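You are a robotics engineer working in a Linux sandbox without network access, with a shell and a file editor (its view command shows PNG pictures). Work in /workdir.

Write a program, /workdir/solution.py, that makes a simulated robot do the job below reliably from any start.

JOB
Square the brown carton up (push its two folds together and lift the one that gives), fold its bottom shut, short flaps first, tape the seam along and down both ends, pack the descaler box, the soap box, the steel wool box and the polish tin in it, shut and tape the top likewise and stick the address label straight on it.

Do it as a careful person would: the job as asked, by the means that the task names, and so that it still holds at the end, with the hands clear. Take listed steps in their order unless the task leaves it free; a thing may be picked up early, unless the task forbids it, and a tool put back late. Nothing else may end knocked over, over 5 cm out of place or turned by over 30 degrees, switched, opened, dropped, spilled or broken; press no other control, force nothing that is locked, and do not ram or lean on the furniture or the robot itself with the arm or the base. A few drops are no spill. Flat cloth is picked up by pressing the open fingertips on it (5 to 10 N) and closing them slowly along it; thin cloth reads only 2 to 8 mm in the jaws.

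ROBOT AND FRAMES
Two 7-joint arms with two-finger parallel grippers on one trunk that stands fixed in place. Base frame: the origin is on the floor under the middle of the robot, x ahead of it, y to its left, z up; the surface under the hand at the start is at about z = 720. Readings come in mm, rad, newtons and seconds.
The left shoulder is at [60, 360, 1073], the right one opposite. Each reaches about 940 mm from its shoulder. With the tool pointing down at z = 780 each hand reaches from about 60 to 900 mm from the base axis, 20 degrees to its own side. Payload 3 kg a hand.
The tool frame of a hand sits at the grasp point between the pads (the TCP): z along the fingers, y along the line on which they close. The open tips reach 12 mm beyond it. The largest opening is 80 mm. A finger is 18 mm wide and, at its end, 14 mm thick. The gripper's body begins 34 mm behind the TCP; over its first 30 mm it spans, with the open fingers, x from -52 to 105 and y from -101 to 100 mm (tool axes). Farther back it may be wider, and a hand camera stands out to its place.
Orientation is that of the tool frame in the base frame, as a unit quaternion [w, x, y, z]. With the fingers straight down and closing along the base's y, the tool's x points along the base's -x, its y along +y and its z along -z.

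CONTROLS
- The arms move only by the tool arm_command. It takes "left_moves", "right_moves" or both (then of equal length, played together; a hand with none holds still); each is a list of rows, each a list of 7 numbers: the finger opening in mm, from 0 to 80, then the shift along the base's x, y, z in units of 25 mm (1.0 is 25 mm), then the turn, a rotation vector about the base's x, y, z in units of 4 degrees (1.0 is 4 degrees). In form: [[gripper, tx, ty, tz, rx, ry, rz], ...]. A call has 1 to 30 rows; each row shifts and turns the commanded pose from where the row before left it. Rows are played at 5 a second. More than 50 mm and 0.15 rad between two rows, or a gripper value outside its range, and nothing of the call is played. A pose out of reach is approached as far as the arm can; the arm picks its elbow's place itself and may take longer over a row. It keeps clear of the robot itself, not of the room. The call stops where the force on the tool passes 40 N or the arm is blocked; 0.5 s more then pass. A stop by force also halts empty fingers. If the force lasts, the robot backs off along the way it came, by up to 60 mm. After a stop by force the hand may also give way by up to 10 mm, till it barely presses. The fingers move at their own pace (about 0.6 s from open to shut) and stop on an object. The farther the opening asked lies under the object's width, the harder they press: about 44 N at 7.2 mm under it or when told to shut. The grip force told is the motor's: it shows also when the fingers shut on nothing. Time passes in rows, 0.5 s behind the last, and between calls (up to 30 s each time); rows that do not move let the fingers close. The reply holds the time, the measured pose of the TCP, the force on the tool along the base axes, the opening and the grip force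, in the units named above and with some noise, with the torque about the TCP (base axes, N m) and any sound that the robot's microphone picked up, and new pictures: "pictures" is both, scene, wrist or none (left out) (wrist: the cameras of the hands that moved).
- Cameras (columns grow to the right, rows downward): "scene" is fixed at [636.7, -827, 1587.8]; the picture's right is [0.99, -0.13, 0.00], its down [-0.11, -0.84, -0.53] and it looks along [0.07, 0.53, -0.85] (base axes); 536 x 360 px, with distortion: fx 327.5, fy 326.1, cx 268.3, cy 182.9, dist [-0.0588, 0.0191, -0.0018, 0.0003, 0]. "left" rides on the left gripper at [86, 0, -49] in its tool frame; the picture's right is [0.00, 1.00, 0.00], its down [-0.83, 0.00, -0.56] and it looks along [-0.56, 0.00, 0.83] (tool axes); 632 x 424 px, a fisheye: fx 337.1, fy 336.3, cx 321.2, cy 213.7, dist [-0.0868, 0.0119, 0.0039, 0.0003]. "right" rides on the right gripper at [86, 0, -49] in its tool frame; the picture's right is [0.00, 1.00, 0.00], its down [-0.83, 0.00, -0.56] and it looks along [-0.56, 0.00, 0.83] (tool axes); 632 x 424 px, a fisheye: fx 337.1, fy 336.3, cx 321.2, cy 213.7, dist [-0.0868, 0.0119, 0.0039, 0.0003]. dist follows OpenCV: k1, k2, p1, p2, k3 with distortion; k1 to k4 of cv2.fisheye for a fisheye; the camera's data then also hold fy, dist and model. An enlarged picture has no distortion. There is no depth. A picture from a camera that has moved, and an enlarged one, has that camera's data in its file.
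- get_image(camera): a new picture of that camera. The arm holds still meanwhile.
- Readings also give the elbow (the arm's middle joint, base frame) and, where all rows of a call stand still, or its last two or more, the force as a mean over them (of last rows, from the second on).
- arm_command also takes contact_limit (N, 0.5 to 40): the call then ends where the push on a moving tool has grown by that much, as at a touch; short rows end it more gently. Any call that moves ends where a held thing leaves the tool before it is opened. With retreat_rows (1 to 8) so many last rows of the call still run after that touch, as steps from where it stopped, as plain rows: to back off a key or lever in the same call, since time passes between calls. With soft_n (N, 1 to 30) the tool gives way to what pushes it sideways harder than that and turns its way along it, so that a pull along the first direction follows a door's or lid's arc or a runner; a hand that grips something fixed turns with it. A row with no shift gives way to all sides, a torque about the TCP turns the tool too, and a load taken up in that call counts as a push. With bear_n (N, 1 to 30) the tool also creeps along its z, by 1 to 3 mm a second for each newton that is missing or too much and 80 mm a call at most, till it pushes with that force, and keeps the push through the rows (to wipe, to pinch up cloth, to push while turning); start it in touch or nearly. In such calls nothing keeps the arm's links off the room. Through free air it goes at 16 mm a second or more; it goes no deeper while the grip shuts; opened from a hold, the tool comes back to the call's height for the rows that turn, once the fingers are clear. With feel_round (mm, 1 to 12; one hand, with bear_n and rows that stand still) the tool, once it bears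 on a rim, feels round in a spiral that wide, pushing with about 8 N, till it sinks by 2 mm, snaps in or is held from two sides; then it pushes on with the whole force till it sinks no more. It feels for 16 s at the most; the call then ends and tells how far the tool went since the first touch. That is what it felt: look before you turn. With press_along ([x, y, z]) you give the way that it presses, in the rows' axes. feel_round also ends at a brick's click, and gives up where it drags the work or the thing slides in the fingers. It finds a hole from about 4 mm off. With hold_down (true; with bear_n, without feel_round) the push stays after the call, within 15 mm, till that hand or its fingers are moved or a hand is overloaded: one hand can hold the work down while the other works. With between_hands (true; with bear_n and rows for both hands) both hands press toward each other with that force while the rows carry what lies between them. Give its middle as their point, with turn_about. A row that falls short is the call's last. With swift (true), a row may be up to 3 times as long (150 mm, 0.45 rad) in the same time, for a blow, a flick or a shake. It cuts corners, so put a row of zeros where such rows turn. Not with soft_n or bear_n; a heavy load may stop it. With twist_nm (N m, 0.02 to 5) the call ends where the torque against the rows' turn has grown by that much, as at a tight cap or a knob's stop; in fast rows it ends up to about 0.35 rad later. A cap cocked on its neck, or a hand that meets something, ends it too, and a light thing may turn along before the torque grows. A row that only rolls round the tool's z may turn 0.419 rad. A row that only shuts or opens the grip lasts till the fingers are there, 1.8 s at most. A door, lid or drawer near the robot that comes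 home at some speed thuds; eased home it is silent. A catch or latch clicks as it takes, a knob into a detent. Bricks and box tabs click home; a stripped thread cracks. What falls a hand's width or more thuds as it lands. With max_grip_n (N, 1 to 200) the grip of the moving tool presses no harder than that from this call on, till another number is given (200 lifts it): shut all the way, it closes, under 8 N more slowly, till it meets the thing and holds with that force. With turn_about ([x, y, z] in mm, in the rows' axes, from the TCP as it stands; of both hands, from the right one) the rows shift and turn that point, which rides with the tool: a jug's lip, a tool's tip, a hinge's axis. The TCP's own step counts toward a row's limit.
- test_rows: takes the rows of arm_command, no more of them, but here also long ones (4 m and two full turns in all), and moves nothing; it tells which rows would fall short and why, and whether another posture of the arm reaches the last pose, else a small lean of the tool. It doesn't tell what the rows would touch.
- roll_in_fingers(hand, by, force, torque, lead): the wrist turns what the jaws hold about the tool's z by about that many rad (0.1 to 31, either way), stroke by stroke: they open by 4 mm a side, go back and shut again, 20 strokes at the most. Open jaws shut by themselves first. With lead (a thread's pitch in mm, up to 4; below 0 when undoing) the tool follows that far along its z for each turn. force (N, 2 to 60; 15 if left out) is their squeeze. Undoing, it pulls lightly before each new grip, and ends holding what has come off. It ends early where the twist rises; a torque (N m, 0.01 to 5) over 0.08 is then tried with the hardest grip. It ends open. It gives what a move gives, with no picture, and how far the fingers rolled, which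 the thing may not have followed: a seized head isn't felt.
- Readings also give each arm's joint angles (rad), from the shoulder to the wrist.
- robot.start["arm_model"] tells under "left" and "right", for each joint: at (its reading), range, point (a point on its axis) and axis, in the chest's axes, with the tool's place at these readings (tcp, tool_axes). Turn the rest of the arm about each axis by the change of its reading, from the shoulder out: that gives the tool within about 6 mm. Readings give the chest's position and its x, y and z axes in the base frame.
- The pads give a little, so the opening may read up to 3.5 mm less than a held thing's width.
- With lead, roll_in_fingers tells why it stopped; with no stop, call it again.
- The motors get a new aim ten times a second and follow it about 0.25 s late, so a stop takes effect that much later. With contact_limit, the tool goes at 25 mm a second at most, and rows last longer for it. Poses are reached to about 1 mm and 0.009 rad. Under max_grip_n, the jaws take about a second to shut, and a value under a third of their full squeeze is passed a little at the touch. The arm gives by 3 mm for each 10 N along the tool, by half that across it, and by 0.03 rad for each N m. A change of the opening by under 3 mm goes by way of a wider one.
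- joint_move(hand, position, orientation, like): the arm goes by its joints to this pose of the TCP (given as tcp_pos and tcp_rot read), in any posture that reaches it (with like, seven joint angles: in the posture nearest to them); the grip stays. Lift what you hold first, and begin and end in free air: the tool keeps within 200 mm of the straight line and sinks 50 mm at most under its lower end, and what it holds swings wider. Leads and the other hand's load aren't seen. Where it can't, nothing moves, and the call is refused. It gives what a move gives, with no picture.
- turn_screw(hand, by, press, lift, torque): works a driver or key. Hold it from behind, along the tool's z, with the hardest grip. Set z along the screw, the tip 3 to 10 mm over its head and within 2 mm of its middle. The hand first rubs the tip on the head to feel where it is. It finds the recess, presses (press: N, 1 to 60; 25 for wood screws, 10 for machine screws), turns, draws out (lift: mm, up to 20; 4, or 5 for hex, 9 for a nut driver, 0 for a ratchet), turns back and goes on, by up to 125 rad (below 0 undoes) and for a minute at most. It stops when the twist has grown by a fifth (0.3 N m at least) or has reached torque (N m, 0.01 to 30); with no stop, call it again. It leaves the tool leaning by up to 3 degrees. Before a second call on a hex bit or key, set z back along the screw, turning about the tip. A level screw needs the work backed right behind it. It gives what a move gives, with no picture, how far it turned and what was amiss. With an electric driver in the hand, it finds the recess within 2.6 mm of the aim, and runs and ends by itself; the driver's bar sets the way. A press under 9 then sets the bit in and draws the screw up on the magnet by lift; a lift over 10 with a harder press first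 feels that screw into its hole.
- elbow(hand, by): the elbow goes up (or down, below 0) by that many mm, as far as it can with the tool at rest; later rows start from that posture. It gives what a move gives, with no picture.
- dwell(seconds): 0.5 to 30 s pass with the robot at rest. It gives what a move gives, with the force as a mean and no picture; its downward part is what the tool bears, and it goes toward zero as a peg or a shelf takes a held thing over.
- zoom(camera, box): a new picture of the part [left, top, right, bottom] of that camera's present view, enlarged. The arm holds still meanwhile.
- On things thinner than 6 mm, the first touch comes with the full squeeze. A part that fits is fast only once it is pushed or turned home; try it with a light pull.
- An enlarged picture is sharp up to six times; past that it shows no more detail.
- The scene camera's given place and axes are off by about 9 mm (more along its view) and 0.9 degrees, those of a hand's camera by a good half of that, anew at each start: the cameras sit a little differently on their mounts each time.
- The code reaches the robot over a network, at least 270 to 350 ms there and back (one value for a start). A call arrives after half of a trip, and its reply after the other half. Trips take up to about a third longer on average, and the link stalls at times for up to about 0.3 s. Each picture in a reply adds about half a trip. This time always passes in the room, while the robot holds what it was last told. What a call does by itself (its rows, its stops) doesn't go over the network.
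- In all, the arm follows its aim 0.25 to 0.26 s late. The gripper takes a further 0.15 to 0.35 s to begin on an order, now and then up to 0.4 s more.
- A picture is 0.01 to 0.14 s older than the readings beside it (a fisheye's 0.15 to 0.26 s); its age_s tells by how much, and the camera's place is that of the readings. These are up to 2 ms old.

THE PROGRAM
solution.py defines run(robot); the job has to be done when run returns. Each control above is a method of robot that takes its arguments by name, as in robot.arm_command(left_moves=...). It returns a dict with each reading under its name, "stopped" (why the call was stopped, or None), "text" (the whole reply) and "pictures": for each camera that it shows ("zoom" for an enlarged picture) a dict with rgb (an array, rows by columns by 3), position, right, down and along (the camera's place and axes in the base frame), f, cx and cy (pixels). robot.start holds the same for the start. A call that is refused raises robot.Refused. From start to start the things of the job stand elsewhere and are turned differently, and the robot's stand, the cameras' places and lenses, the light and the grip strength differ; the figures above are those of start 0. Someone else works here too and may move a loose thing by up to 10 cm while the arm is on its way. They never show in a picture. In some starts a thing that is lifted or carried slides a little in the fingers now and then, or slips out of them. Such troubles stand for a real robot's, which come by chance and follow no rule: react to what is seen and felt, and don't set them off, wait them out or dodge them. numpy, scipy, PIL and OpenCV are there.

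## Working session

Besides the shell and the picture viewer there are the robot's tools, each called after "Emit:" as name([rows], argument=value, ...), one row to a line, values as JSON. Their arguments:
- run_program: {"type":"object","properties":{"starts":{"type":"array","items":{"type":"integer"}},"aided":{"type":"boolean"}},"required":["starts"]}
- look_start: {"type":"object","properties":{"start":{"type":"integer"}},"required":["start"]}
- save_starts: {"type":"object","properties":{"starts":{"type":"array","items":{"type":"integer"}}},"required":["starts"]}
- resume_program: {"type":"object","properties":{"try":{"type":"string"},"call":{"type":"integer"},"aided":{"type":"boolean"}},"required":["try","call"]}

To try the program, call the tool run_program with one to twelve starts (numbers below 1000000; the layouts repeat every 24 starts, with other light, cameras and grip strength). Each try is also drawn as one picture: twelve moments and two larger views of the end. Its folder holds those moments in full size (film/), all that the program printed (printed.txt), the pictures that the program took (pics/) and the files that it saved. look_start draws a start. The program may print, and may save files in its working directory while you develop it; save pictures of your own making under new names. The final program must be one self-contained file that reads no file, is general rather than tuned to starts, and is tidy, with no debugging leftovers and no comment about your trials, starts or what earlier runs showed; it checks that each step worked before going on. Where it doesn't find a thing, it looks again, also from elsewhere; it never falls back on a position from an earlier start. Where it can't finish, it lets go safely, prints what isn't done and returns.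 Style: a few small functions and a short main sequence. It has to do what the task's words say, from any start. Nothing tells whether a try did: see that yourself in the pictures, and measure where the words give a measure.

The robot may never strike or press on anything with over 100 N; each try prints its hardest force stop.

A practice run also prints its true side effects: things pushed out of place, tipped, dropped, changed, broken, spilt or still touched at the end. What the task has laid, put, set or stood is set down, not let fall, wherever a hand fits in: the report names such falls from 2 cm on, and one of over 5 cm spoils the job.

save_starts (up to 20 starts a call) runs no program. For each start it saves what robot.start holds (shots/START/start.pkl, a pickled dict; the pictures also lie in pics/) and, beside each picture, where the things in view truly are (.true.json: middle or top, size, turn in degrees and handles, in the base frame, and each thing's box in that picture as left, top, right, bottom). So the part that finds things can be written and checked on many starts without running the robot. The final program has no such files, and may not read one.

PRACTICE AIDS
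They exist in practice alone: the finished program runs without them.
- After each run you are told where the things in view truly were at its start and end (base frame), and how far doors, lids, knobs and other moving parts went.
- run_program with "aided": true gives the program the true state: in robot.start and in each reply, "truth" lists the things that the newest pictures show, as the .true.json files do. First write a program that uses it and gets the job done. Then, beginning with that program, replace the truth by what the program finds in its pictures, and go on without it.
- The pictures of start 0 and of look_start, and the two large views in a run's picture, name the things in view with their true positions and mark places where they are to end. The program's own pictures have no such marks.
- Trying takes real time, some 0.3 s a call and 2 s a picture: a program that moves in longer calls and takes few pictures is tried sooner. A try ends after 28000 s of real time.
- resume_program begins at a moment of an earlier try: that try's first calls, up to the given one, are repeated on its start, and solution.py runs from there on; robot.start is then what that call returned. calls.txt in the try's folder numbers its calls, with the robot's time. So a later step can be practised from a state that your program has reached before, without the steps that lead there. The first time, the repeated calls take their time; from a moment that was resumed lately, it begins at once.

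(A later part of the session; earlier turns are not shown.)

```bash
cd /workdir && cat dev/lg.sh; cat dev/mk.sh; ls runs | tail -12; grep -n "plan\|goods\|in hand\|box\b" runs/057_start17/log.txt | cut -c1-260 | tail -40
```

```text
#!/bin/sh
# lg.sh run from to : compact log
sed -n "${2:-1},${3:-9999}p" /workdir/runs/$1/log.txt | sed -e 's/ M\[[^]]*\]//g' -e 's/ q\[[^]]*\]//g' -e 's/  */ /g' -e "s/'//g" | cut -c1-${4:-170}
#!/bin/sh
# mk.sh [final]
cd /workdir
if [ "$1" = final ]; then cat src/[a-y]_*.py > solution.py; else cat src/[a-y]_*.py dev/z_dev.py $1 > solution.py; fi
python3 -m pyflakes solution.py 2>/dev/null; python3 -c "import runpy,os; os.chdir('/tmp'); runpy.run_path('/workdir/solution.py')"; wc -l solution.py
055_start17
055_start21
055_start6
055_start9
056_start0
056_start17
056_start21
056_start9
057_start0
057_start17
057_start3
057_start9
220:207 523s pack_goods/pack:1181  r[762,-104,990] F[-1,0,-1] M[0.0,0.0,0.0] g49.3  
221:208 525s pack_goods/pack:1183  r[620,-216,1039] F[0,0,-1] M[-0.0,0.0,0.0] g49.3  
223:   box ('(653.6,-326.0/-1.8 s0.49)', [0.0, 9.0]) ([653.0, -239.0, 772.0], -2.0, 90) {'leftT': 10, 'backwall': 92, 'backB': 90, 'frontB': 90}
235:   goods True [('stee', [80.0, 38.0, -70.0], 92.0, 0)]
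236:223 564s pack/find_goods:548  r[601,1,1040] F[0,0,0] M[-0.0,-0.0,0.0] g79.9  
237:   good descaler box (771.8,-14.0/-3.1 s0.65) ERR(-0.2,-1.0/-1.1)
238:   good soap box (662.4,-9.0/-2.2 s0.73) ERR(0.4,-1.0/-0.2)
240:   plan polish tin right 0 16 [0.17, 0.0, -0.98] None
244:   in hand False [ 18.7  -0.1 127.2] 0 want [ 0.1  0.  12.5]
245:229 574s pack_goods/pack:1179  r[658,-102,1000] F[1,-1,0] M[-0.0,0.0,0.0] g79.9  
246:230 576s pack/find_goods:548  r[600,-2,1039] F[0,0,0] M[-0.0,0.0,-0.0] g79.9  
247:   good descaler box (772.0,-14.4/-2.6 s0.66) ERR(0.0,-1.4/-0.6)
248:   good soap box (662.4,-9.0/-2.2 s0.74) ERR(0.4,-1.0/-0.2)
250:   plan polish tin right 0 16 [0.17, 0.0, -0.98] None
254:   in hand False [ 19.4  -0.9 126.3] 0 want [ 0.1  0.  12.5]
255:236 586s pack_goods/pack:1179  r[656,-100,999] F[0,0,-1] M[0.0,0.0,0.0] g79.9  
256:237 588s pack/find_goods:548  r[599,-2,1039] F[-1,0,0] M[-0.0,0.0,-0.0] g79.9  
257:   good descaler box (770.0,-13.6/-2.6 s0.66) ERR(-2.0,-0.6/-0.6)
258:   good soap box (662.0,-8.6/-2.2 s0.74) ERR(0.0,-0.6/-0.2)
260:   plan polish tin right 0 16 [0.17, 0.0, -0.98] None
264:   in hand False [ 20.3  -0.4 128.1] 0 want [ 0.1  0.  12.5]
265:243 598s pack_goods/pack:1179  r[657,-100,1000] F[1,0,1] M[0.0,0.0,-0.0] g79.9  
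266:244 600s pack/find_goods:548  r[599,1,1040] F[-1,0,0] M[0.0,0.0,0.0] g79.9  
267:   good descaler box (770.4,-14.0/-2.6 s0.66) ERR(-1.6,-1.0/-0.6)
268:   good soap box (662.4,-9.0/-2.7 s0.73) ERR(0.4,-1.0/-0.7)
270:   plan polish tin right 0 16 [0.17, 0.0, -0.98] None
274:   in hand False [ 19.7   1.8 126.5] 0 want [ 0.1  0.  12.5]
275:250 609s pack_goods/pack:1179  r[656,-104,998] F[0,0,0] M[0.1,0.0,0.0] g79.9  
276:251 611s pack/find_goods:548  r[602,2,1040] F[0,-1,0] M[0.0,0.0,0.0] g79.9  
277:   good descaler box (772.4,-14.0/-3.1 s0.66) ERR(0.4,-1.0/-1.1)
278:   good soap box (662.4,-9.0/-2.2 s0.74) ERR(0.4,-1.0/-0.2)
280:   plan polish tin right 0 16 [0.17, 0.0, -0.98] None
284:   in hand False [ 15.9   1.6 127.2] 0 want [ 0.1  0.  12.5]
285:257 620s pack_goods/pack:1179  r[653,-102,1000] F[0,-1,0] M[0.0,-0.0,0.0] g79.9  
286:258 622s pack/find_goods:548  r[601,1,1038] F[0,-1,-1] M[-0.0,-0.0,-0.0] g79.9  
287:   good descaler box (770.6,-14.0/-2.6 s0.66) ERR(-1.4,-1.0/-0.6)
288:   good soap box (662.4,-8.6/-2.2 s0.73) ERR(0.4,-0.6/-0.2)
290:   plan polish tin right 0 16 [0.17, 0.0, -0.98] None
294:   in hand False [ 19.6   4.3 129. ] 0 want [ 0.1  0.  12.5]
295:264 631s pack_goods/pack:1179  r[656,-105,1001] F[0,0,0] M[0.0,-0.0,0.0] g79.9  
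```

```bash
cd /workdir && cat dev/mock.py dev/mock_more.py dev/t_trace.py dev/t_plan.py dev/tl.py dev/kin.py; cat dev/lay.py; python3 dev/lay.py | cut -c1-250
```

```text
"""smoke test: python3 dev/mock.py [start] -> runs solution.py against a fake robot"""
import sys,os,pickle,numpy as np,glob,json
from scipy.spatial.transform import Rotation as R
s=int(sys.argv[1]) if len(sys.argv)>1 else 9
os.makedirs('/tmp/mock',exist_ok=True); os.chdir('/tmp/mock')
G={'__name__':'sol'}; exec(compile(open('/workdir/solution.py').read(),'solution.py','exec'),G)
S=pickle.load(open(f'/workdir/runs/054_start{s}/survey.pkl','rb')); T={t['name']:t for r in S for t in r['truth']}
def stack():
    f=sys._getframe(); n=[]
    while f: n.append(f.f_code.co_name); f=f.f_back
    return n
class Robot:
    class Refused(Exception): pass
    def __init__(s): s.start=dict(S[0]); s.st={k:v for k,v in S[0].items() if k!='pictures'}; s.st['clock']=0; s.trace=[]
    def reply(s,**k): return {**s.st,'stopped':None,'text':'heard: snap' if 'tape_near_end' in stack() else 'heard: rip, rip, rip, rip' if s.bear else '','pictures':S[1]['pictures'],**k}
    bear=False
    def arm_command(s,left_moves=None,right_moves=None,**k):
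        json.dumps([left_moves,right_moves,k]); s.bear='bear_n' in k
        for h,M in (('left',left_moves),('right',right_moves)):
            if M is None: continue
            assert 1<=len(M)<=30
            for r in M:
                assert 0<=r[0]<=80 and np.linalg.norm(r[1:4])*25<=50 and np.radians(np.linalg.norm(r[4:])*4)<=.15,r
                s.st[h+'_tcp_pos']=(np.array(s.st[h+'_tcp_pos'])+25*np.array(r[1:4])).tolist()
                s.st[h+'_tcp_rot']=np.roll((R.from_rotvec(np.radians(4*np.array(r[4:])))*R.from_quat(np.roll(s.st[h+'_tcp_rot'],-1))).as_quat(),1).tolist()
                s.st[h+'_opening']=r[0]; s.trace.append((h,s.st[h+'_tcp_pos'],s.st[h+'_tcp_rot'],None))
            if M[-1][0]==0:
                f=sys._getframe(); names=[]
                while f: names.append((f.f_code.co_name,f.f_locals)); f=f.f_back
                n=[a for a,_ in names]; loc={k:v for _,d in names[::-1] for k,v in d.items()}
                s.st[h+'_opening']=22 if {'take_gun','tape_seam'}&set(n) else G['GOODS'][dict(names)['pack']['name']][0][1] if 'pack' in n else .4 if any('label' in a for a in n) else 3
        s.st['clock']+=len(left_moves or right_moves)/5+.8
        return s.reply()
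    def joint_move(s,hand,position,orientation,like=None):
        json.dumps([position,orientation,like]); s.st[hand+'_tcp_pos']=position; s.st[hand+'_tcp_rot']=orientation; s.st['clock']+=4; s.trace.append((hand,position,orientation,like)); return s.reply()
    def dwell(s,seconds): s.st['clock']+=seconds; return s.reply()
    def get_image(s,camera): return {'pictures':{camera:S[0]['pictures'][camera]},'text':'x','truth':S[0]['truth']}
Place=G['Place']
def P(n,dy=0,z=720): return Place(*T[n]['centre'][:2],T[n]['yaw']+dy,z,.9)
def fit(views,lines,guess,reach,turn):
    if lines is G['BASKET']: return P('wash basket',90)
    if lines is G['BOARD']: return P('grey board',90)
    if lines is G['TAPE_GUN'] and reach>50: return P('blue tape gun')
    if lines is G['LABEL'] and reach>50: return P('address label',90,795)
    sc=.9
    if len(lines)==14: sc=.8+.001*(abs(lines[0][0][2]-5.5)<1)+(.1 if 50<lines[2][1][2]<60 else 0)
    return Place(*guess.origin[:2],guess.yaw,guess.origin[2],sc)
G['fit']=fit; G['calibrate']=lambda p:np.zeros(6); G['_fg']=lambda self,v,n:MOVED.get(n) or Place(*T[n]['centre'][:2],G['wrap'](T[n]['yaw'],180) if 'box' in n else 0,726); MOVED={}
_fo=G['find_open']
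def fo(right,guess,angles,*a,**k):
    try: _fo(right,guess,angles,*a,**k)
    except G['Failed']: pass
    return guess,dict(angles)
G['find_open']=fo
exec(open('/workdir/dev/mock_more.py').read())
r=Robot(); G['run'](r); print('clock',r.st['clock']); pickle.dump(r.trace,open('trace.pkl','wb'))
os.system('tail -n 4 log.txt | cut -c1-200')
_pd=G['put_down']
def pd(hold,spot):
    _pd(hold,spot); MOVED[sys._getframe(1).f_locals['name']]=spot
G['put_down']=pd
G['spot_good']=lambda *a:np.zeros(3)
G['_br']=lambda v,l,c=[0]:(c.append(0),200 if len(c)%2==0 else 50)[1]
import pickle,numpy as np
from scipy.spatial.transform import Rotation as R
tr=pickle.load(open('/tmp/mock/trace.pkl','rb')); last=None
for i,(h,p,q,like) in enumerate(tr):
    z=R.from_quat(np.roll(q,-1)).as_matrix()[:,2]; d=np.linalg.norm(np.array(p)-207*z-(60,360 if h=='left' else -360,1073))
    if d>787 and (last is None or i-last>12): print(i,h,np.round(p),np.round(z,2),round(d)); last=i
import sys,glob,time; sys.path.insert(0,'/workdir/dev')
exec(''.join(open(f).read() for f in sorted(glob.glob('/workdir/src/[a-i]_*.py'))))
from lay import truth
class H:
    reaches=Hand.reaches
    def __init__(s,side): s.side=side
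L,R=H(1),H(-1)
for s in map(int,sys.argv[1:]) if len(sys.argv)>1 else range(21):
    T=truth(s); room=Room.__new__(Room); P=lambda n,dy=0,z=720:Place(*T[n]['centre'][:2],T[n]['yaw']+dy,z)
    room.goods={n:Place(*T[n]['centre'][:2],wrap(T[n]['yaw'],180) if 'box' in n else 0,726) for n in GOODS}
    m=np.mean([g.origin for g in room.goods.values()],0); room.board=Place(m[0],m[1],T['soap box']['yaw'])
    room.board_edge=min(room.board(x,y,0)[1] for x in(-110,110) for y in(-85,85))
    top=max(max(g.origin[1] for g in room.goods.values())+60,T['address label']['centre'][1]+85)
    room.basket=P('wash basket',90) if 'wash basket' in T else Place(800,min(y for y in(205,255,305,355,405) if y-144>=top),0)
    room.label=P('address label',90,795)
    nearest=min(g.origin[1] for n,g in room.goods.items() if 'box' in n)
    room.carton=Place(640,min(-315,nearest-203,room.board_edge-110),0,UPRIGHT)
    o=[]; t0=time.time()
    for n in PACKING:
        for k in range(3):
            try: h,spot=plan_pick(L,R,room,n)
            except Failed as e: o.append(n[:2]+' FAIL'); break
            Rr=rot(Z,-h.turn)@h.axes@DOWN.T; e=np.round(Rotation.from_matrix(Rr).as_euler('XYZ',degrees=True))
            o.append(f"{n[:2]}:{'L' if h.hand is L else 'R'}t{h.turn}h{h.height}r{e[0]:.0f}p{e[1]:.0f}"+(f'->({spot.origin[0]:.0f},{spot.origin[1]:.0f},{spot.yaw:.0f},{spot.origin[2]-720:.0f})' if spot else ''))
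            if not spot: break
            room.goods[n]=spot
        del room.goods[n]
    print(s,'box%.0f bsk%.0f'%(room.carton.origin[1],room.basket.origin[1]),*o,'%.0fs'%(time.time()-t0))
import sys,glob,pickle,json,os,time
exec(''.join(open(f).read() for f in sorted(glob.glob('/workdir/src/[a-i]_*.py'))))
np.set_printoptions(precision=1,suppress=True,linewidth=200)
def looks(run):
    "yields (name, view, truth, args, places, file)"
    L=pickle.load(open(f'/workdir/runs/{run}/looks.pkl','rb'))
    files=sorted(glob.glob(f'/workdir/runs/{run}/pics/*.png'),key=lambda f:int(os.path.basename(f).split('_')[0]))
    for name,v,T,a,pl in L:
        if v is None: continue
        n,h,m=v[:3]
        if len(v)>3: yield name,View(v[3],m),T,a,pl,n
def save(f,im): cv2.imwrite(f,np.ascontiguousarray(im[:,:,::-1]))
def draw(v,lines,place,col=(255,0,255),im=None):
    im=v.rgb.copy() if im is None else im
    for a,b in lines:
        for t in np.linspace(0,1,max(2,int(np.linalg.norm(vec(*a)-vec(*b))/8))):
            u=v.project(place(*(vec(*a)*(1-t)+vec(*b)*t))); 
            if 0<=u[0]<im.shape[1]-1 and 0<=u[1]<im.shape[0]-1: im[int(round(u[1])),int(round(u[0]))]=col
    return im
import sys,pickle; sys.path.insert(0,'/workdir/dev')
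from lib0 import *
_s=pickle.load(open('/workdir/shots/0/start.pkl','rb'))
def rodr(a,t):
    K=np.array([[0,-a[2],a[1]],[a[2],0,-a[0]],[-a[1],a[0],0]]); return np.eye(3)+np.sin(t)*K+(1-np.cos(t))*K@K
class Arm:
    def __init__(s,h):
        m=_s['arm_model'][h]; s.h=h; s.at=A(m['at']); s.lo,s.hi=A(m['range']).T; s.pt=A(m['point'])+A(0,0,1073); s.ax=[unit(a) for a in m['axis']]
        s.tcp=A(m['tcp'])+A(0,0,1073); s.Rt=A(m['tool_axes']).T
    def fk(s,q):
        R=np.eye(3); t=np.zeros(3); P=[];W=[]
        for i in range(7):
            P.append(R@s.pt[i]+t); W.append(R@s.ax[i]); Ri=rodr(s.ax[i],q[i]-s.at[i])
            t=t+R@(s.pt[i]-Ri@s.pt[i]); R=R@Ri
        return R@s.tcp+t,R@s.Rt,np.array(P),np.array(W)
    def ik(s,p,R,q0=None,it=80):
        q=(s.at if q0 is None else A(q0)).copy(); mid=(s.lo+s.hi)/2; half=(s.hi-s.lo)/2
        for k in range(it):
            x,Rx,P,W=s.fk(q); e=np.r_[(A(p)-x)/300,Rot.from_matrix(R@Rx.T).as_rotvec()]
            if np.abs(e).max()<1e-3 and k>8: break
            J=np.vstack([np.cross(W,x-P).T/300,W.T]); w=np.ones(7)
            for _ in range(2):
                Jw=J*w; Ji=Jw.T@np.linalg.inv(Jw@Jw.T+1e-3*np.eye(6)); g=-0.15*((q-mid)/half)**7*(k<it-15)
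                dq=w*(Ji@e+(np.eye(7)-Ji@Jw)@g); w=np.where(((q<=s.lo)&(dq<0))|((q>=s.hi)&(dq>0)),0,w)
            q=np.clip(q+dq*min(1,0.3/max(np.abs(dq).max(),1e-9)),s.lo,s.hi)
        x,Rx,P,W=s.fk(q)
        return q,np.linalg.norm(A(p)-x)+300*np.linalg.norm(Rot.from_matrix(R@Rx.T).as_rotvec())
    def any(s,p,R,n=8):
        rng=np.random.default_rng(0); best=(None,1e9)
        for i in range(n):
            q0=s.at+(rng.normal(size=7)*A(.4,.3,.6,.3,1.2,.8,1.2) if i else 0); q,e=s.ik(p,R,np.clip(q0,s.lo,s.hi))
            if e<best[1]: best=(q,e)
            if e<2: break
        return best
    def margin(s,q): return np.minimum(q-s.lo,s.hi-q).min()
ARM={h:Arm(h) for h in('left','right')}
from scipy.optimize import least_squares
def _solve(s,p,R,q0,w=0.02,near=0):
    mid=(s.lo+s.hi)/2; half=(s.hi-s.lo)/2; q0=np.clip(q0,s.lo+1e-3,s.hi-1e-3)
    def f(q):
        x,Rx,P,W=s.fk(q); return np.r_[(x-A(p))/300,Rot.from_matrix(Rx@R.T).as_rotvec(),w*((q-mid)/half)**5*0.3,near*(q-q0)]
    def j(q):
        x,Rx,P,W=s.fk(q); return np.vstack([np.cross(W,x-P).T/300,W.T,np.diag(w*1.5*((q-mid)/half)**4/half),near*np.eye(7)])
    r=least_squares(f,q0,j,bounds=(s.lo,s.hi),max_nfev=60); e=r.fun
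    return r.x,300*(np.linalg.norm(e[:3])+np.linalg.norm(e[3:6]))
def sols(h,p,R,n=12):
    s=ARM[h]; rng=np.random.default_rng(0); out=[]
    for i in range(n):
        q0=s.at+(rng.normal(size=7)*A(.5,.3,.8,.3,1.5,.8,1.5) if i else 0); q,e=_solve(s,p,R,q0)
        if e<3 and all(np.abs(q-o).max()>.7 for o in out): out.append(q)
    return out
def track(h,poses,q):
    out=[]
    for p,R in poses:
        q,e=_solve(ARM[h],p,R,q,near=0.004); out.append((q,e))
    return out
def ps(h,p,R,tag=''):
    S=sols(h,p,R); print(tag,h,A(p),'NONE' if not S else '')
    for q in S: print('     ',np.round(q,2).tolist(),'margin %.2f'%ARM[h].margin(q),'elbow',ARM[h].fk(q)[2][3])
import json,glob
def truth(s):
    T={}
    for f in glob.glob(f'/workdir/shots/{s}/**/*.true.json',recursive=True):
        d=json.load(open(f)); d=d if isinstance(d,list) else d.get('things',d)
        for t in d: T[t['name']]=t
    return T
if __name__=='__main__':
  for s in range(22):
    T=truth(s)
    g=lambda n:('%d,%d/%d'%(*T[n]['centre'][:2],T[n].get('yaw',0))) if n in T else '-'
    print(s,*[f'{k}:{g(n)}' for k,n in (('W','steel wool box'),('T','polish tin'),('S','soap box'),('D','descaler box'),('brd','grey board'),('bsk','wash basket'),('lab','address label'),('gun','blue tape gun'),('C','brown carton'))])
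0 W:641,-71/173 T:750,-85/83 S:738,-177/173 D:629,-163/173 brd:689,-125/83 bsk:800,205/-90 lab:875,-74/-79 gun:- C:672,-384/-93
1 W:599,60/-170 T:708,79/100 S:723,-12/-170 D:615,-31/-170 brd:661,23/100 bsk:- lab:858,61/-79 gun:- C:688,-225/-89
2 W:732,-32/4 T:622,-40/-86 S:616,52/4 D:725,60/4 brd:674,11/-86 bsk:- lab:860,22/-71 gun:- C:691,-282/-92
3 W:792,54/78 T:768,-53/-12 S:678,-33/78 D:702,74/78 brd:734,11/-12 bsk:800,305/-90 lab:907,71/-84 gun:- C:711,-297/-75
4 W:732,-132/4 T:622,-141/-86 S:615,-49/4 D:725,-41/4 brd:- bsk:- lab:874,-74/-97 gun:- C:667,-359/-89
5 W:728,-5/-14 T:622,22/-104 S:644,111/-14 D:751,84/-14 brd:686,54/-104 bsk:800,355/-90 lab:869,77/-90 gun:- C:687,-231/-81
6 W:610,-31/-98 T:626,78/172 S:717,64/-98 D:701,-45/-98 brd:664,16/172 bsk:- lab:852,66/-94 gun:- C:747,-272/-97
7 W:731,43/-3 T:621,50/-93 S:627,141/-3 D:736,135/-3 brd:679,93/-93 bsk:- lab:863,94/-87 gun:- C:705,-239/-106
8 W:727,-17/-5 T:617,-8/-95 S:625,84/-5 D:734,75/-5 brd:676,34/-95 bsk:800,305/-90 lab:864,68/-89 gun:- C:684,-276/-67
9 W:729,48/-5 T:620,56/-95 S:627,148/-5 D:737,139/-5 brd:678,99/-95 bsk:800,355/-90 lab:857,102/-89 gun:- C:755,-222/-84
10 W:753,-17/0 T:643,-16/-90 S:643,76/0 D:753,75/0 brd:698,30/-90 bsk:800,305/-90 lab:873,31/-83 gun:- C:761,-216/-95
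11 W:760,-137/12 T:652,-159/-78 S:633,-69/12 D:741,-46/12 brd:696,-102/-78 bsk:800,205/-90 lab:893,-43/-113 gun:- C:716,-372/-108
12 W:619,32/-170 T:727,51/100 S:743,-40/-170 D:634,-58/-170 brd:681,-5/100 bsk:- lab:872,68/-108 gun:- C:709,-298/-89
13 W:736,-20/-2 T:626,-17/-92 S:629,75/-2 D:739,72/-2 brd:682,29/-92 bsk:800,305/-90 lab:882,62/-100 gun:- C:701,-289/-76
14 W:641,29/-166 T:748,55/104 S:770,-34/-166 D:663,-60/-166 brd:705,-3/104 bsk:800,305/-90 lab:892,43/-87 gun:- C:657,-255/-89
15 W:772,-75/2 T:662,-79/-88 S:659,13/2 D:769,17/2 brd:716,-30/-88 bsk:- lab:889,58/-88 gun:- C:713,-278/-100
16 W:658,-46/-97 T:671,63/173 S:762,52/-97 D:749,-57/-97 brd:- bsk:- lab:879,39/-76 gun:- C:659,-281/-85
17 W:768,-105/-2 T:659,-100/-92 S:662,-8/-2 D:772,-13/-2 brd:- bsk:- lab:902,-50/-100 gun:- C:762,-387/-116
18 W:697,-84/-10 T:588,-65/-100 S:604,26/-10 D:712,7/-10 brd:650,-28/-100 bsk:800,255/-90 lab:847,-78/-79 gun:- C:717,-335/-82
19 W:720,-37/-16 T:614,-8/-106 S:639,81/-16 D:745,51/-16 brd:679,23/-106 bsk:- lab:902,50/-97 gun:- C:678,-288/-97
20 W:735,-22/0 T:625,-22/-90 S:625,70/0 D:735,70/0 brd:680,25/-90 bsk:- lab:884,25/-90 gun:- C:708,-240/-100
21 W:735,-22/0 T:625,-22/-90 S:625,70/0 D:735,70/0 brd:680,25/-90 bsk:- lab:884,25/-90 gun:- C:710,-250/-90
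```

```bash
cd /workdir && dev/lg.sh 057_start17 196 236; echo; dev/lg.sh 057_start9 205 330 | grep -v "good \|find_goods" | head -90
```

```text
187 474s turn_over:993 r[521,-230,907] F[0,0,-2] g2.9 
188 476s turn_over:995 r[521,-229,887] F[1,0,1] g2.9 touch 
189 478s turn_over:996 r[521,-230,887] F[1,0,0] g16.1 
190 480s turn_over:997 r[471,-229,886] F[0,0,0] g16.1 
191 488s turn_over:999 r[468,-620,899] F[0,0,0] g16.1 
192 490s turn_over:999 r[561,-681,949] F[-1,0,-1] g16.1 
193 494s turn_over:1001 J r[600,-680,1051] F[0,-1,0] g16.1 
194 497s turn_over/find_open:702 r[634,-314,1073] F[0,1,0] g80.0 
 box ((655.6,-326.6/-1.4 s0.48), [1.5, 6.0]) ([653.0, -239.0, 772.0], -2.0, 90) {leftT: 10, backwall: 92, leftB: 92, frontB: 90}
 ERR(2.8,-1.1/0.6)
197 503s pack/find_goods:548 r[601,-2,1039] F[0,-1,0] g80.0 
 good steel wool box (767.6,-105.0/-2.1 s0.64) ERR(-0.4,0.0/-0.1)
 good descaler box (771.6,-14.4/-3.1 s0.67) ERR(-0.4,-1.4/-1.1)
 good soap box (662.0,-9.0/-2.7 s0.73) ERR(0.0,-1.0/-0.7)
 good polish tin (658.4,-101.4/5.1 s0.70) ERR(-0.6,-1.4/5.1)
 plan steel wool box right 0 25 [0.0, 0.0, -1.0] None
199 508s pack/pick:1104 r[727,-117,1002] F[0,0,0] g80.0 
200 510s pack/pick:1105 r[763,-105,880] F[0,0,0] g80.0 
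 good steel wool box (768.0,-105.4/-2.1 s0.59) ERR(0.0,-0.4/-0.1)
202 513s pack/pick:1111 r[760,-104,814] F[1,0,0] g64.1 
203 516s pack/pick:1112 r[760,-103,762] F[0,1,-1] g64.1 
204 519s pack/pick:1112 r[760,-103,762] F[0,0,0] g49.3 
205 521s pack/pick:1114 r[761,-105,832] F[-1,0,-1] g49.3 
 in hand True [-8.4 -0.4 14.9] 0 want [-7. 0. 16.]
207 523s pack_goods/pack:1181 r[762,-104,990] F[-1,0,-1] g49.3 
208 525s pack_goods/pack:1183 r[620,-216,1039] F[0,0,-1] g49.3 
209 528s lower_in/find_open:702 r[656,-328,1072] F[0,0,0] g49.3 
 box ((653.6,-326.0/-1.8 s0.49), [0.0, 9.0]) ([653.0, -239.0, 772.0], -2.0, 90) {leftT: 10, backwall: 92, backB: 90, frontB: 90}
 ERR(0.8,-0.5/0.2)
212 531s pack/lower_in:1137 r[664,-311,960] F[0,0,-1] g49.3 
213 539s pack/lower_in:1138 r[670,-299,790] F[0,0,0] g49.3 
214 542s pack/lower_in:1138 r[672,-299,764] F[0,0,1] g49.3 touch 
215 544s pack/lower_in:1141 r[672,-299,764] F[0,0,-1] g58.5 
216 546s lower_in/push_to_far_end:1153 r[633,-299,795] F[0,1,0] g11.5 
217 548s lower_in/push_to_far_end:1154 r[634,-298,780] F[0,0,-1] g0.0 touch 
218 553s lower_in/push_to_far_end:1155 r[666,-300,766] F[1,-1,-1] g70.0 
219 555s lower_in/push_to_far_end:1156 r[661,-301,769] F[0,0,1] g59.8 
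220 559s pack/lower_in:1144 r[654,-326,1061] F[1,0,-1] g59.8 
221 560s pack/is_packed:1162 r[653,-325,1073] F[0,0,1] g79.9 
 goods True [(stee, [80.0, 38.0, -70.0], 92.0, 0)]
223 564s pack/find_goods:548 r[601,1,1040] F[0,0,0] g79.9 

194 484s turn_over:996 r[523,-229,887] F[0,-1,1] g16.2 
195 487s turn_over:997 r[472,-229,887] F[0,0,0] g16.2 
196 494s turn_over:999 r[466,-618,900] F[-1,1,0] g16.2 
197 496s turn_over:999 r[561,-679,951] F[0,0,0] g16.2 
198 500s turn_over:1001 J r[600,-680,1050] F[1,0,0] g16.2 
199 504s turn_over/find_open:702 r[636,-315,1074] F[0,0,0] g80.0 
 box ((651.4,-325.8/-1.6 s0.48), [0.0, 10.5]) ([651.0, -238.0, 772.0], -1.0, 90) {leftT: 11, backwall: 92, leftB: 91, frontB: 90}
 ERR(-1.2,-1.3/-0.6)
 plan steel wool box right 0 25 [0.0, 0.0, -1.0] None
204 513s pack/pick:1104 r[688,26,1000] F[0,1,0] g80.0 
205 515s pack/pick:1105 r[722,46,878] F[1,1,1] g80.0 
207 518s pack/pick:1111 r[724,46,812] F[1,0,0] g63.9 
208 521s pack/pick:1112 r[723,46,762] F[1,0,0] g63.9 
209 523s pack/pick:1112 r[723,45,763] F[0,-1,0] g49.9 
210 525s pack/pick:1114 r[723,46,832] F[0,0,0] g49.9 
 in hand True [-6. 0.7 15.2] 0 want [-7. 0. 16.]
212 527s pack_goods/pack:1181 r[724,47,989] F[0,0,-2] g49.9 
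213 529s pack_goods/pack:1183 r[621,-140,1039] F[0,-1,-1] g49.9 
214 532s lower_in/find_open:702 r[652,-325,1073] F[1,0,-1] g49.9 
 box ((653.6,-325.6/-1.6 s0.53), [0.0, 10.5]) ([651.0, -238.0, 772.0], -1.0, 90) {leftT: 11, backwall: 92, frontB: 90, backB: 90}
 ERR(1.0,-1.1/-0.6)
217 535s pack/lower_in:1137 r[662,-309,960] F[1,0,-2] g49.9 
218 543s pack/lower_in:1138 r[674,-300,790] F[0,1,0] g49.9 
219 545s pack/lower_in:1138 r[674,-300,764] F[0,0,1] g49.9 touch 
220 547s pack/lower_in:1141 r[673,-300,764] F[1,0,0] g58.7 
221 549s lower_in/push_to_far_end:1153 r[634,-299,794] F[0,0,1] g13.0 
222 551s lower_in/push_to_far_end:1154 r[634,-298,780] F[-1,0,0] g0.0 touch 
223 554s lower_in/push_to_far_end:1155 r[669,-300,778] F[0,0,4] g9.8 STOP row 8 (right hand): the force on the tool passed its limit at 40 N (the readings are from 
224 556s pack_goods/withdraw:375 r[669,-300,778] F[0,-1,4] g21.7 
225 557s pack_goods/withdraw:376 r[668,-300,822] F[-1,-1,0] g21.8 
226 559s pack_goods/withdraw:377 r[667,-299,1020] F[1,0,-1] g21.8 
227 562s pack_goods:1194 J r[560,-301,1079] F[0,-1,0] g21.8 
 MISS plan_pick there is no room to take hold of the steel wool box
236 576s withdraw:375 r[579,-161,1039] F[0,0,0] g80.1 
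237 577s withdraw:376 r[590,-161,1083] F[-1,0,0] g80.1 
238 578s withdraw:377 r[590,-161,1082] F[0,1,0] g80.1 
239 580s withdraw:375 l[480,260,1080] F[-1,0,0] g12.1 
240 582s withdraw:376 l[480,261,1126] F[0,0,0] g12.1 
241 583s withdraw:377 l[480,261,1126] F[1,0,0] g12.1 
END 241 ([680.0, -238.0, 772.0], -1.0, 90) {leftT: 3, leftB: 90, frontB: 90, backwall: 92}
```

```bash
cd /workdir && cat dev/pack2.py | head -80; cat > /dev/null; ls runs/046_start21/film | head -30
```

```text
def gd(b,*c):
    T=C(b,*c)
    for n in ('descaler box','soap box','steel wool box','polish tin'):
        if n in T:
            t=T[n]; p=b.B.R.T@(A(t['centre'])-b.B.c)
            if abs(p[1])<100: print('     ',n,p,t.get('yaw'),t.get('tilt'))
def run(robot):
    b=Bot(robot); h=Rr; b.grip[L]=0; b.grip[h]=16
    RA=frame(-Z,x=-Y); RB=frame(-Z,x=Y)
    b.move(L,(450,300,1050),DOWN)
    def box():
        T=C(b,h); c=T['brown carton']; Rz=rot(Z,c['yaw']); b.B=Box(A(c['centre'])+Rz@A(3.3,-86.5,0),c['yaw'],818); print('box',b.B.c,c['yaw']); gd(b,h); return b.B
    G={'D':(735,70,50,45,0),'S':(625,70,32,54,0),'W':(735,-22,42,50,0),'T':(625,-22,31,54,0)}
    def pick(k,R,off,tip):
        x,y,hh,w,yaw=G[k]; z=R[:,2]; p=A(x,y,726+hh/2)+unit(R[:,0]*A(1,1,0))*off-z*(tip-hh/2+12)
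        b.move(h,A(*(p-60*z)[:2],1000),R,w+18); b.move(h,p-z*60); b.move(h,p,contact_limit=5); b.show('at '+k,[h],1); b.move(h,g=0,tail=6,max_grip_n=25); b.show('grip',[h]); b.by(h,-20*z+Z*20,tail=2)
        t=C(b,h)[{'D':'descaler box','S':'soap box','W':'steel wool box','T':'polish tin'}[k]]; print('  inhand',b.R(h).T@(A(t['centre'])-b.pos(h)),t.get('tilt'),'want',(-off,0,tip-hh/2+12)); b.by(h,(0,0,230),tail=3); b.show('lift',[h])
    def put(B,k,R,way):
        w=G[k][3]; P=[B(*p)-12*R[:,2] for p in way]
        b.move(h,A(*P[0][:2],max(P[0][2],1000)),R); b.follow({h:[(p,R,0) for p in P]},step=15); b.show('low',[h],1)
        b.by(h,(0,0,-14),contact_limit=3); b.show('touch',[h]); print('tips',B.R.T@(b.pos(h)+12*R[:,2]-B.c))
        b.move(h,g=w+8,tail=3); return P
    def out(B,R,P):
        b.follow({h:[(p,R,None) for p in P[::-1]]},step=15); b.move(h,B(0,0,270),B.R@RA)
    B=box()
    pick('W',DOWN,7,24); R=B.R@rot(Y,-6)@RA; P=put(B,'W',R,[(12,26.5,120),(12,26.5,20),(20,26.5,-91+24+6)])
    R=B.R@rot(Y,10)@RA; T=lambda x,z,R,g:(B(x,26.5,z)-12*R[:,2],R,g)
    b.follow({h:[T(14,-35,B.R@RA,58),T(0,-35,B.R@RA,0),T(-22,-35,R,0)]},tail=2); b.move(h,*T(-22,-64,R,0),contact_limit=3); b.show('beside',[h])
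    b.follow({h:[T(12,-64,B.R@RA,0)]},step=5); b.show('pushed',[h]); b.follow({h:[T(12,-64,B.R@RA,g) for g in range(10,71,10)]},tail=3); b.show('opened',[h])
    b.follow({h:[T(6,-60,B.R@RA,60),T(6,120,B.R@RA,60)]},step=20); b.move(h,B(0,0,270),B.R@RA)
    B=box(); RP=rot(X,-10)@RB; pick('T',rot(Z,60)@RP,0,15); R=B.R@RP; out(B,R,put(B,'T',R,[(5,-41,120),(5,-41,-94.5+15+8)]))
    B=box(); pick('S',rot(X,17)@DOWN,11,16); R=B.R@RA; out(B,R,put(B,'S',R,[(5,26.5,120),(5,26.5,0),(0,26.5,-94.5+16+8)]))
    B=box(); pick('D',rot(X,17)@DOWN,6,30); R=B.R@RA; out(B,R,put(B,'D',R,[(5,26.5,120),(5,26.5,20),(2,26.5,-94.5+32+30+8)]))
    box(); ang(b)
00_361s.png
01_382s.png
02_402s.png
03_402s.png
04_424s.png
05_448s.png
06_473s.png
07_499s.png
08_526s.png
09_526s.png
10_527s.png
11_527s.png
```

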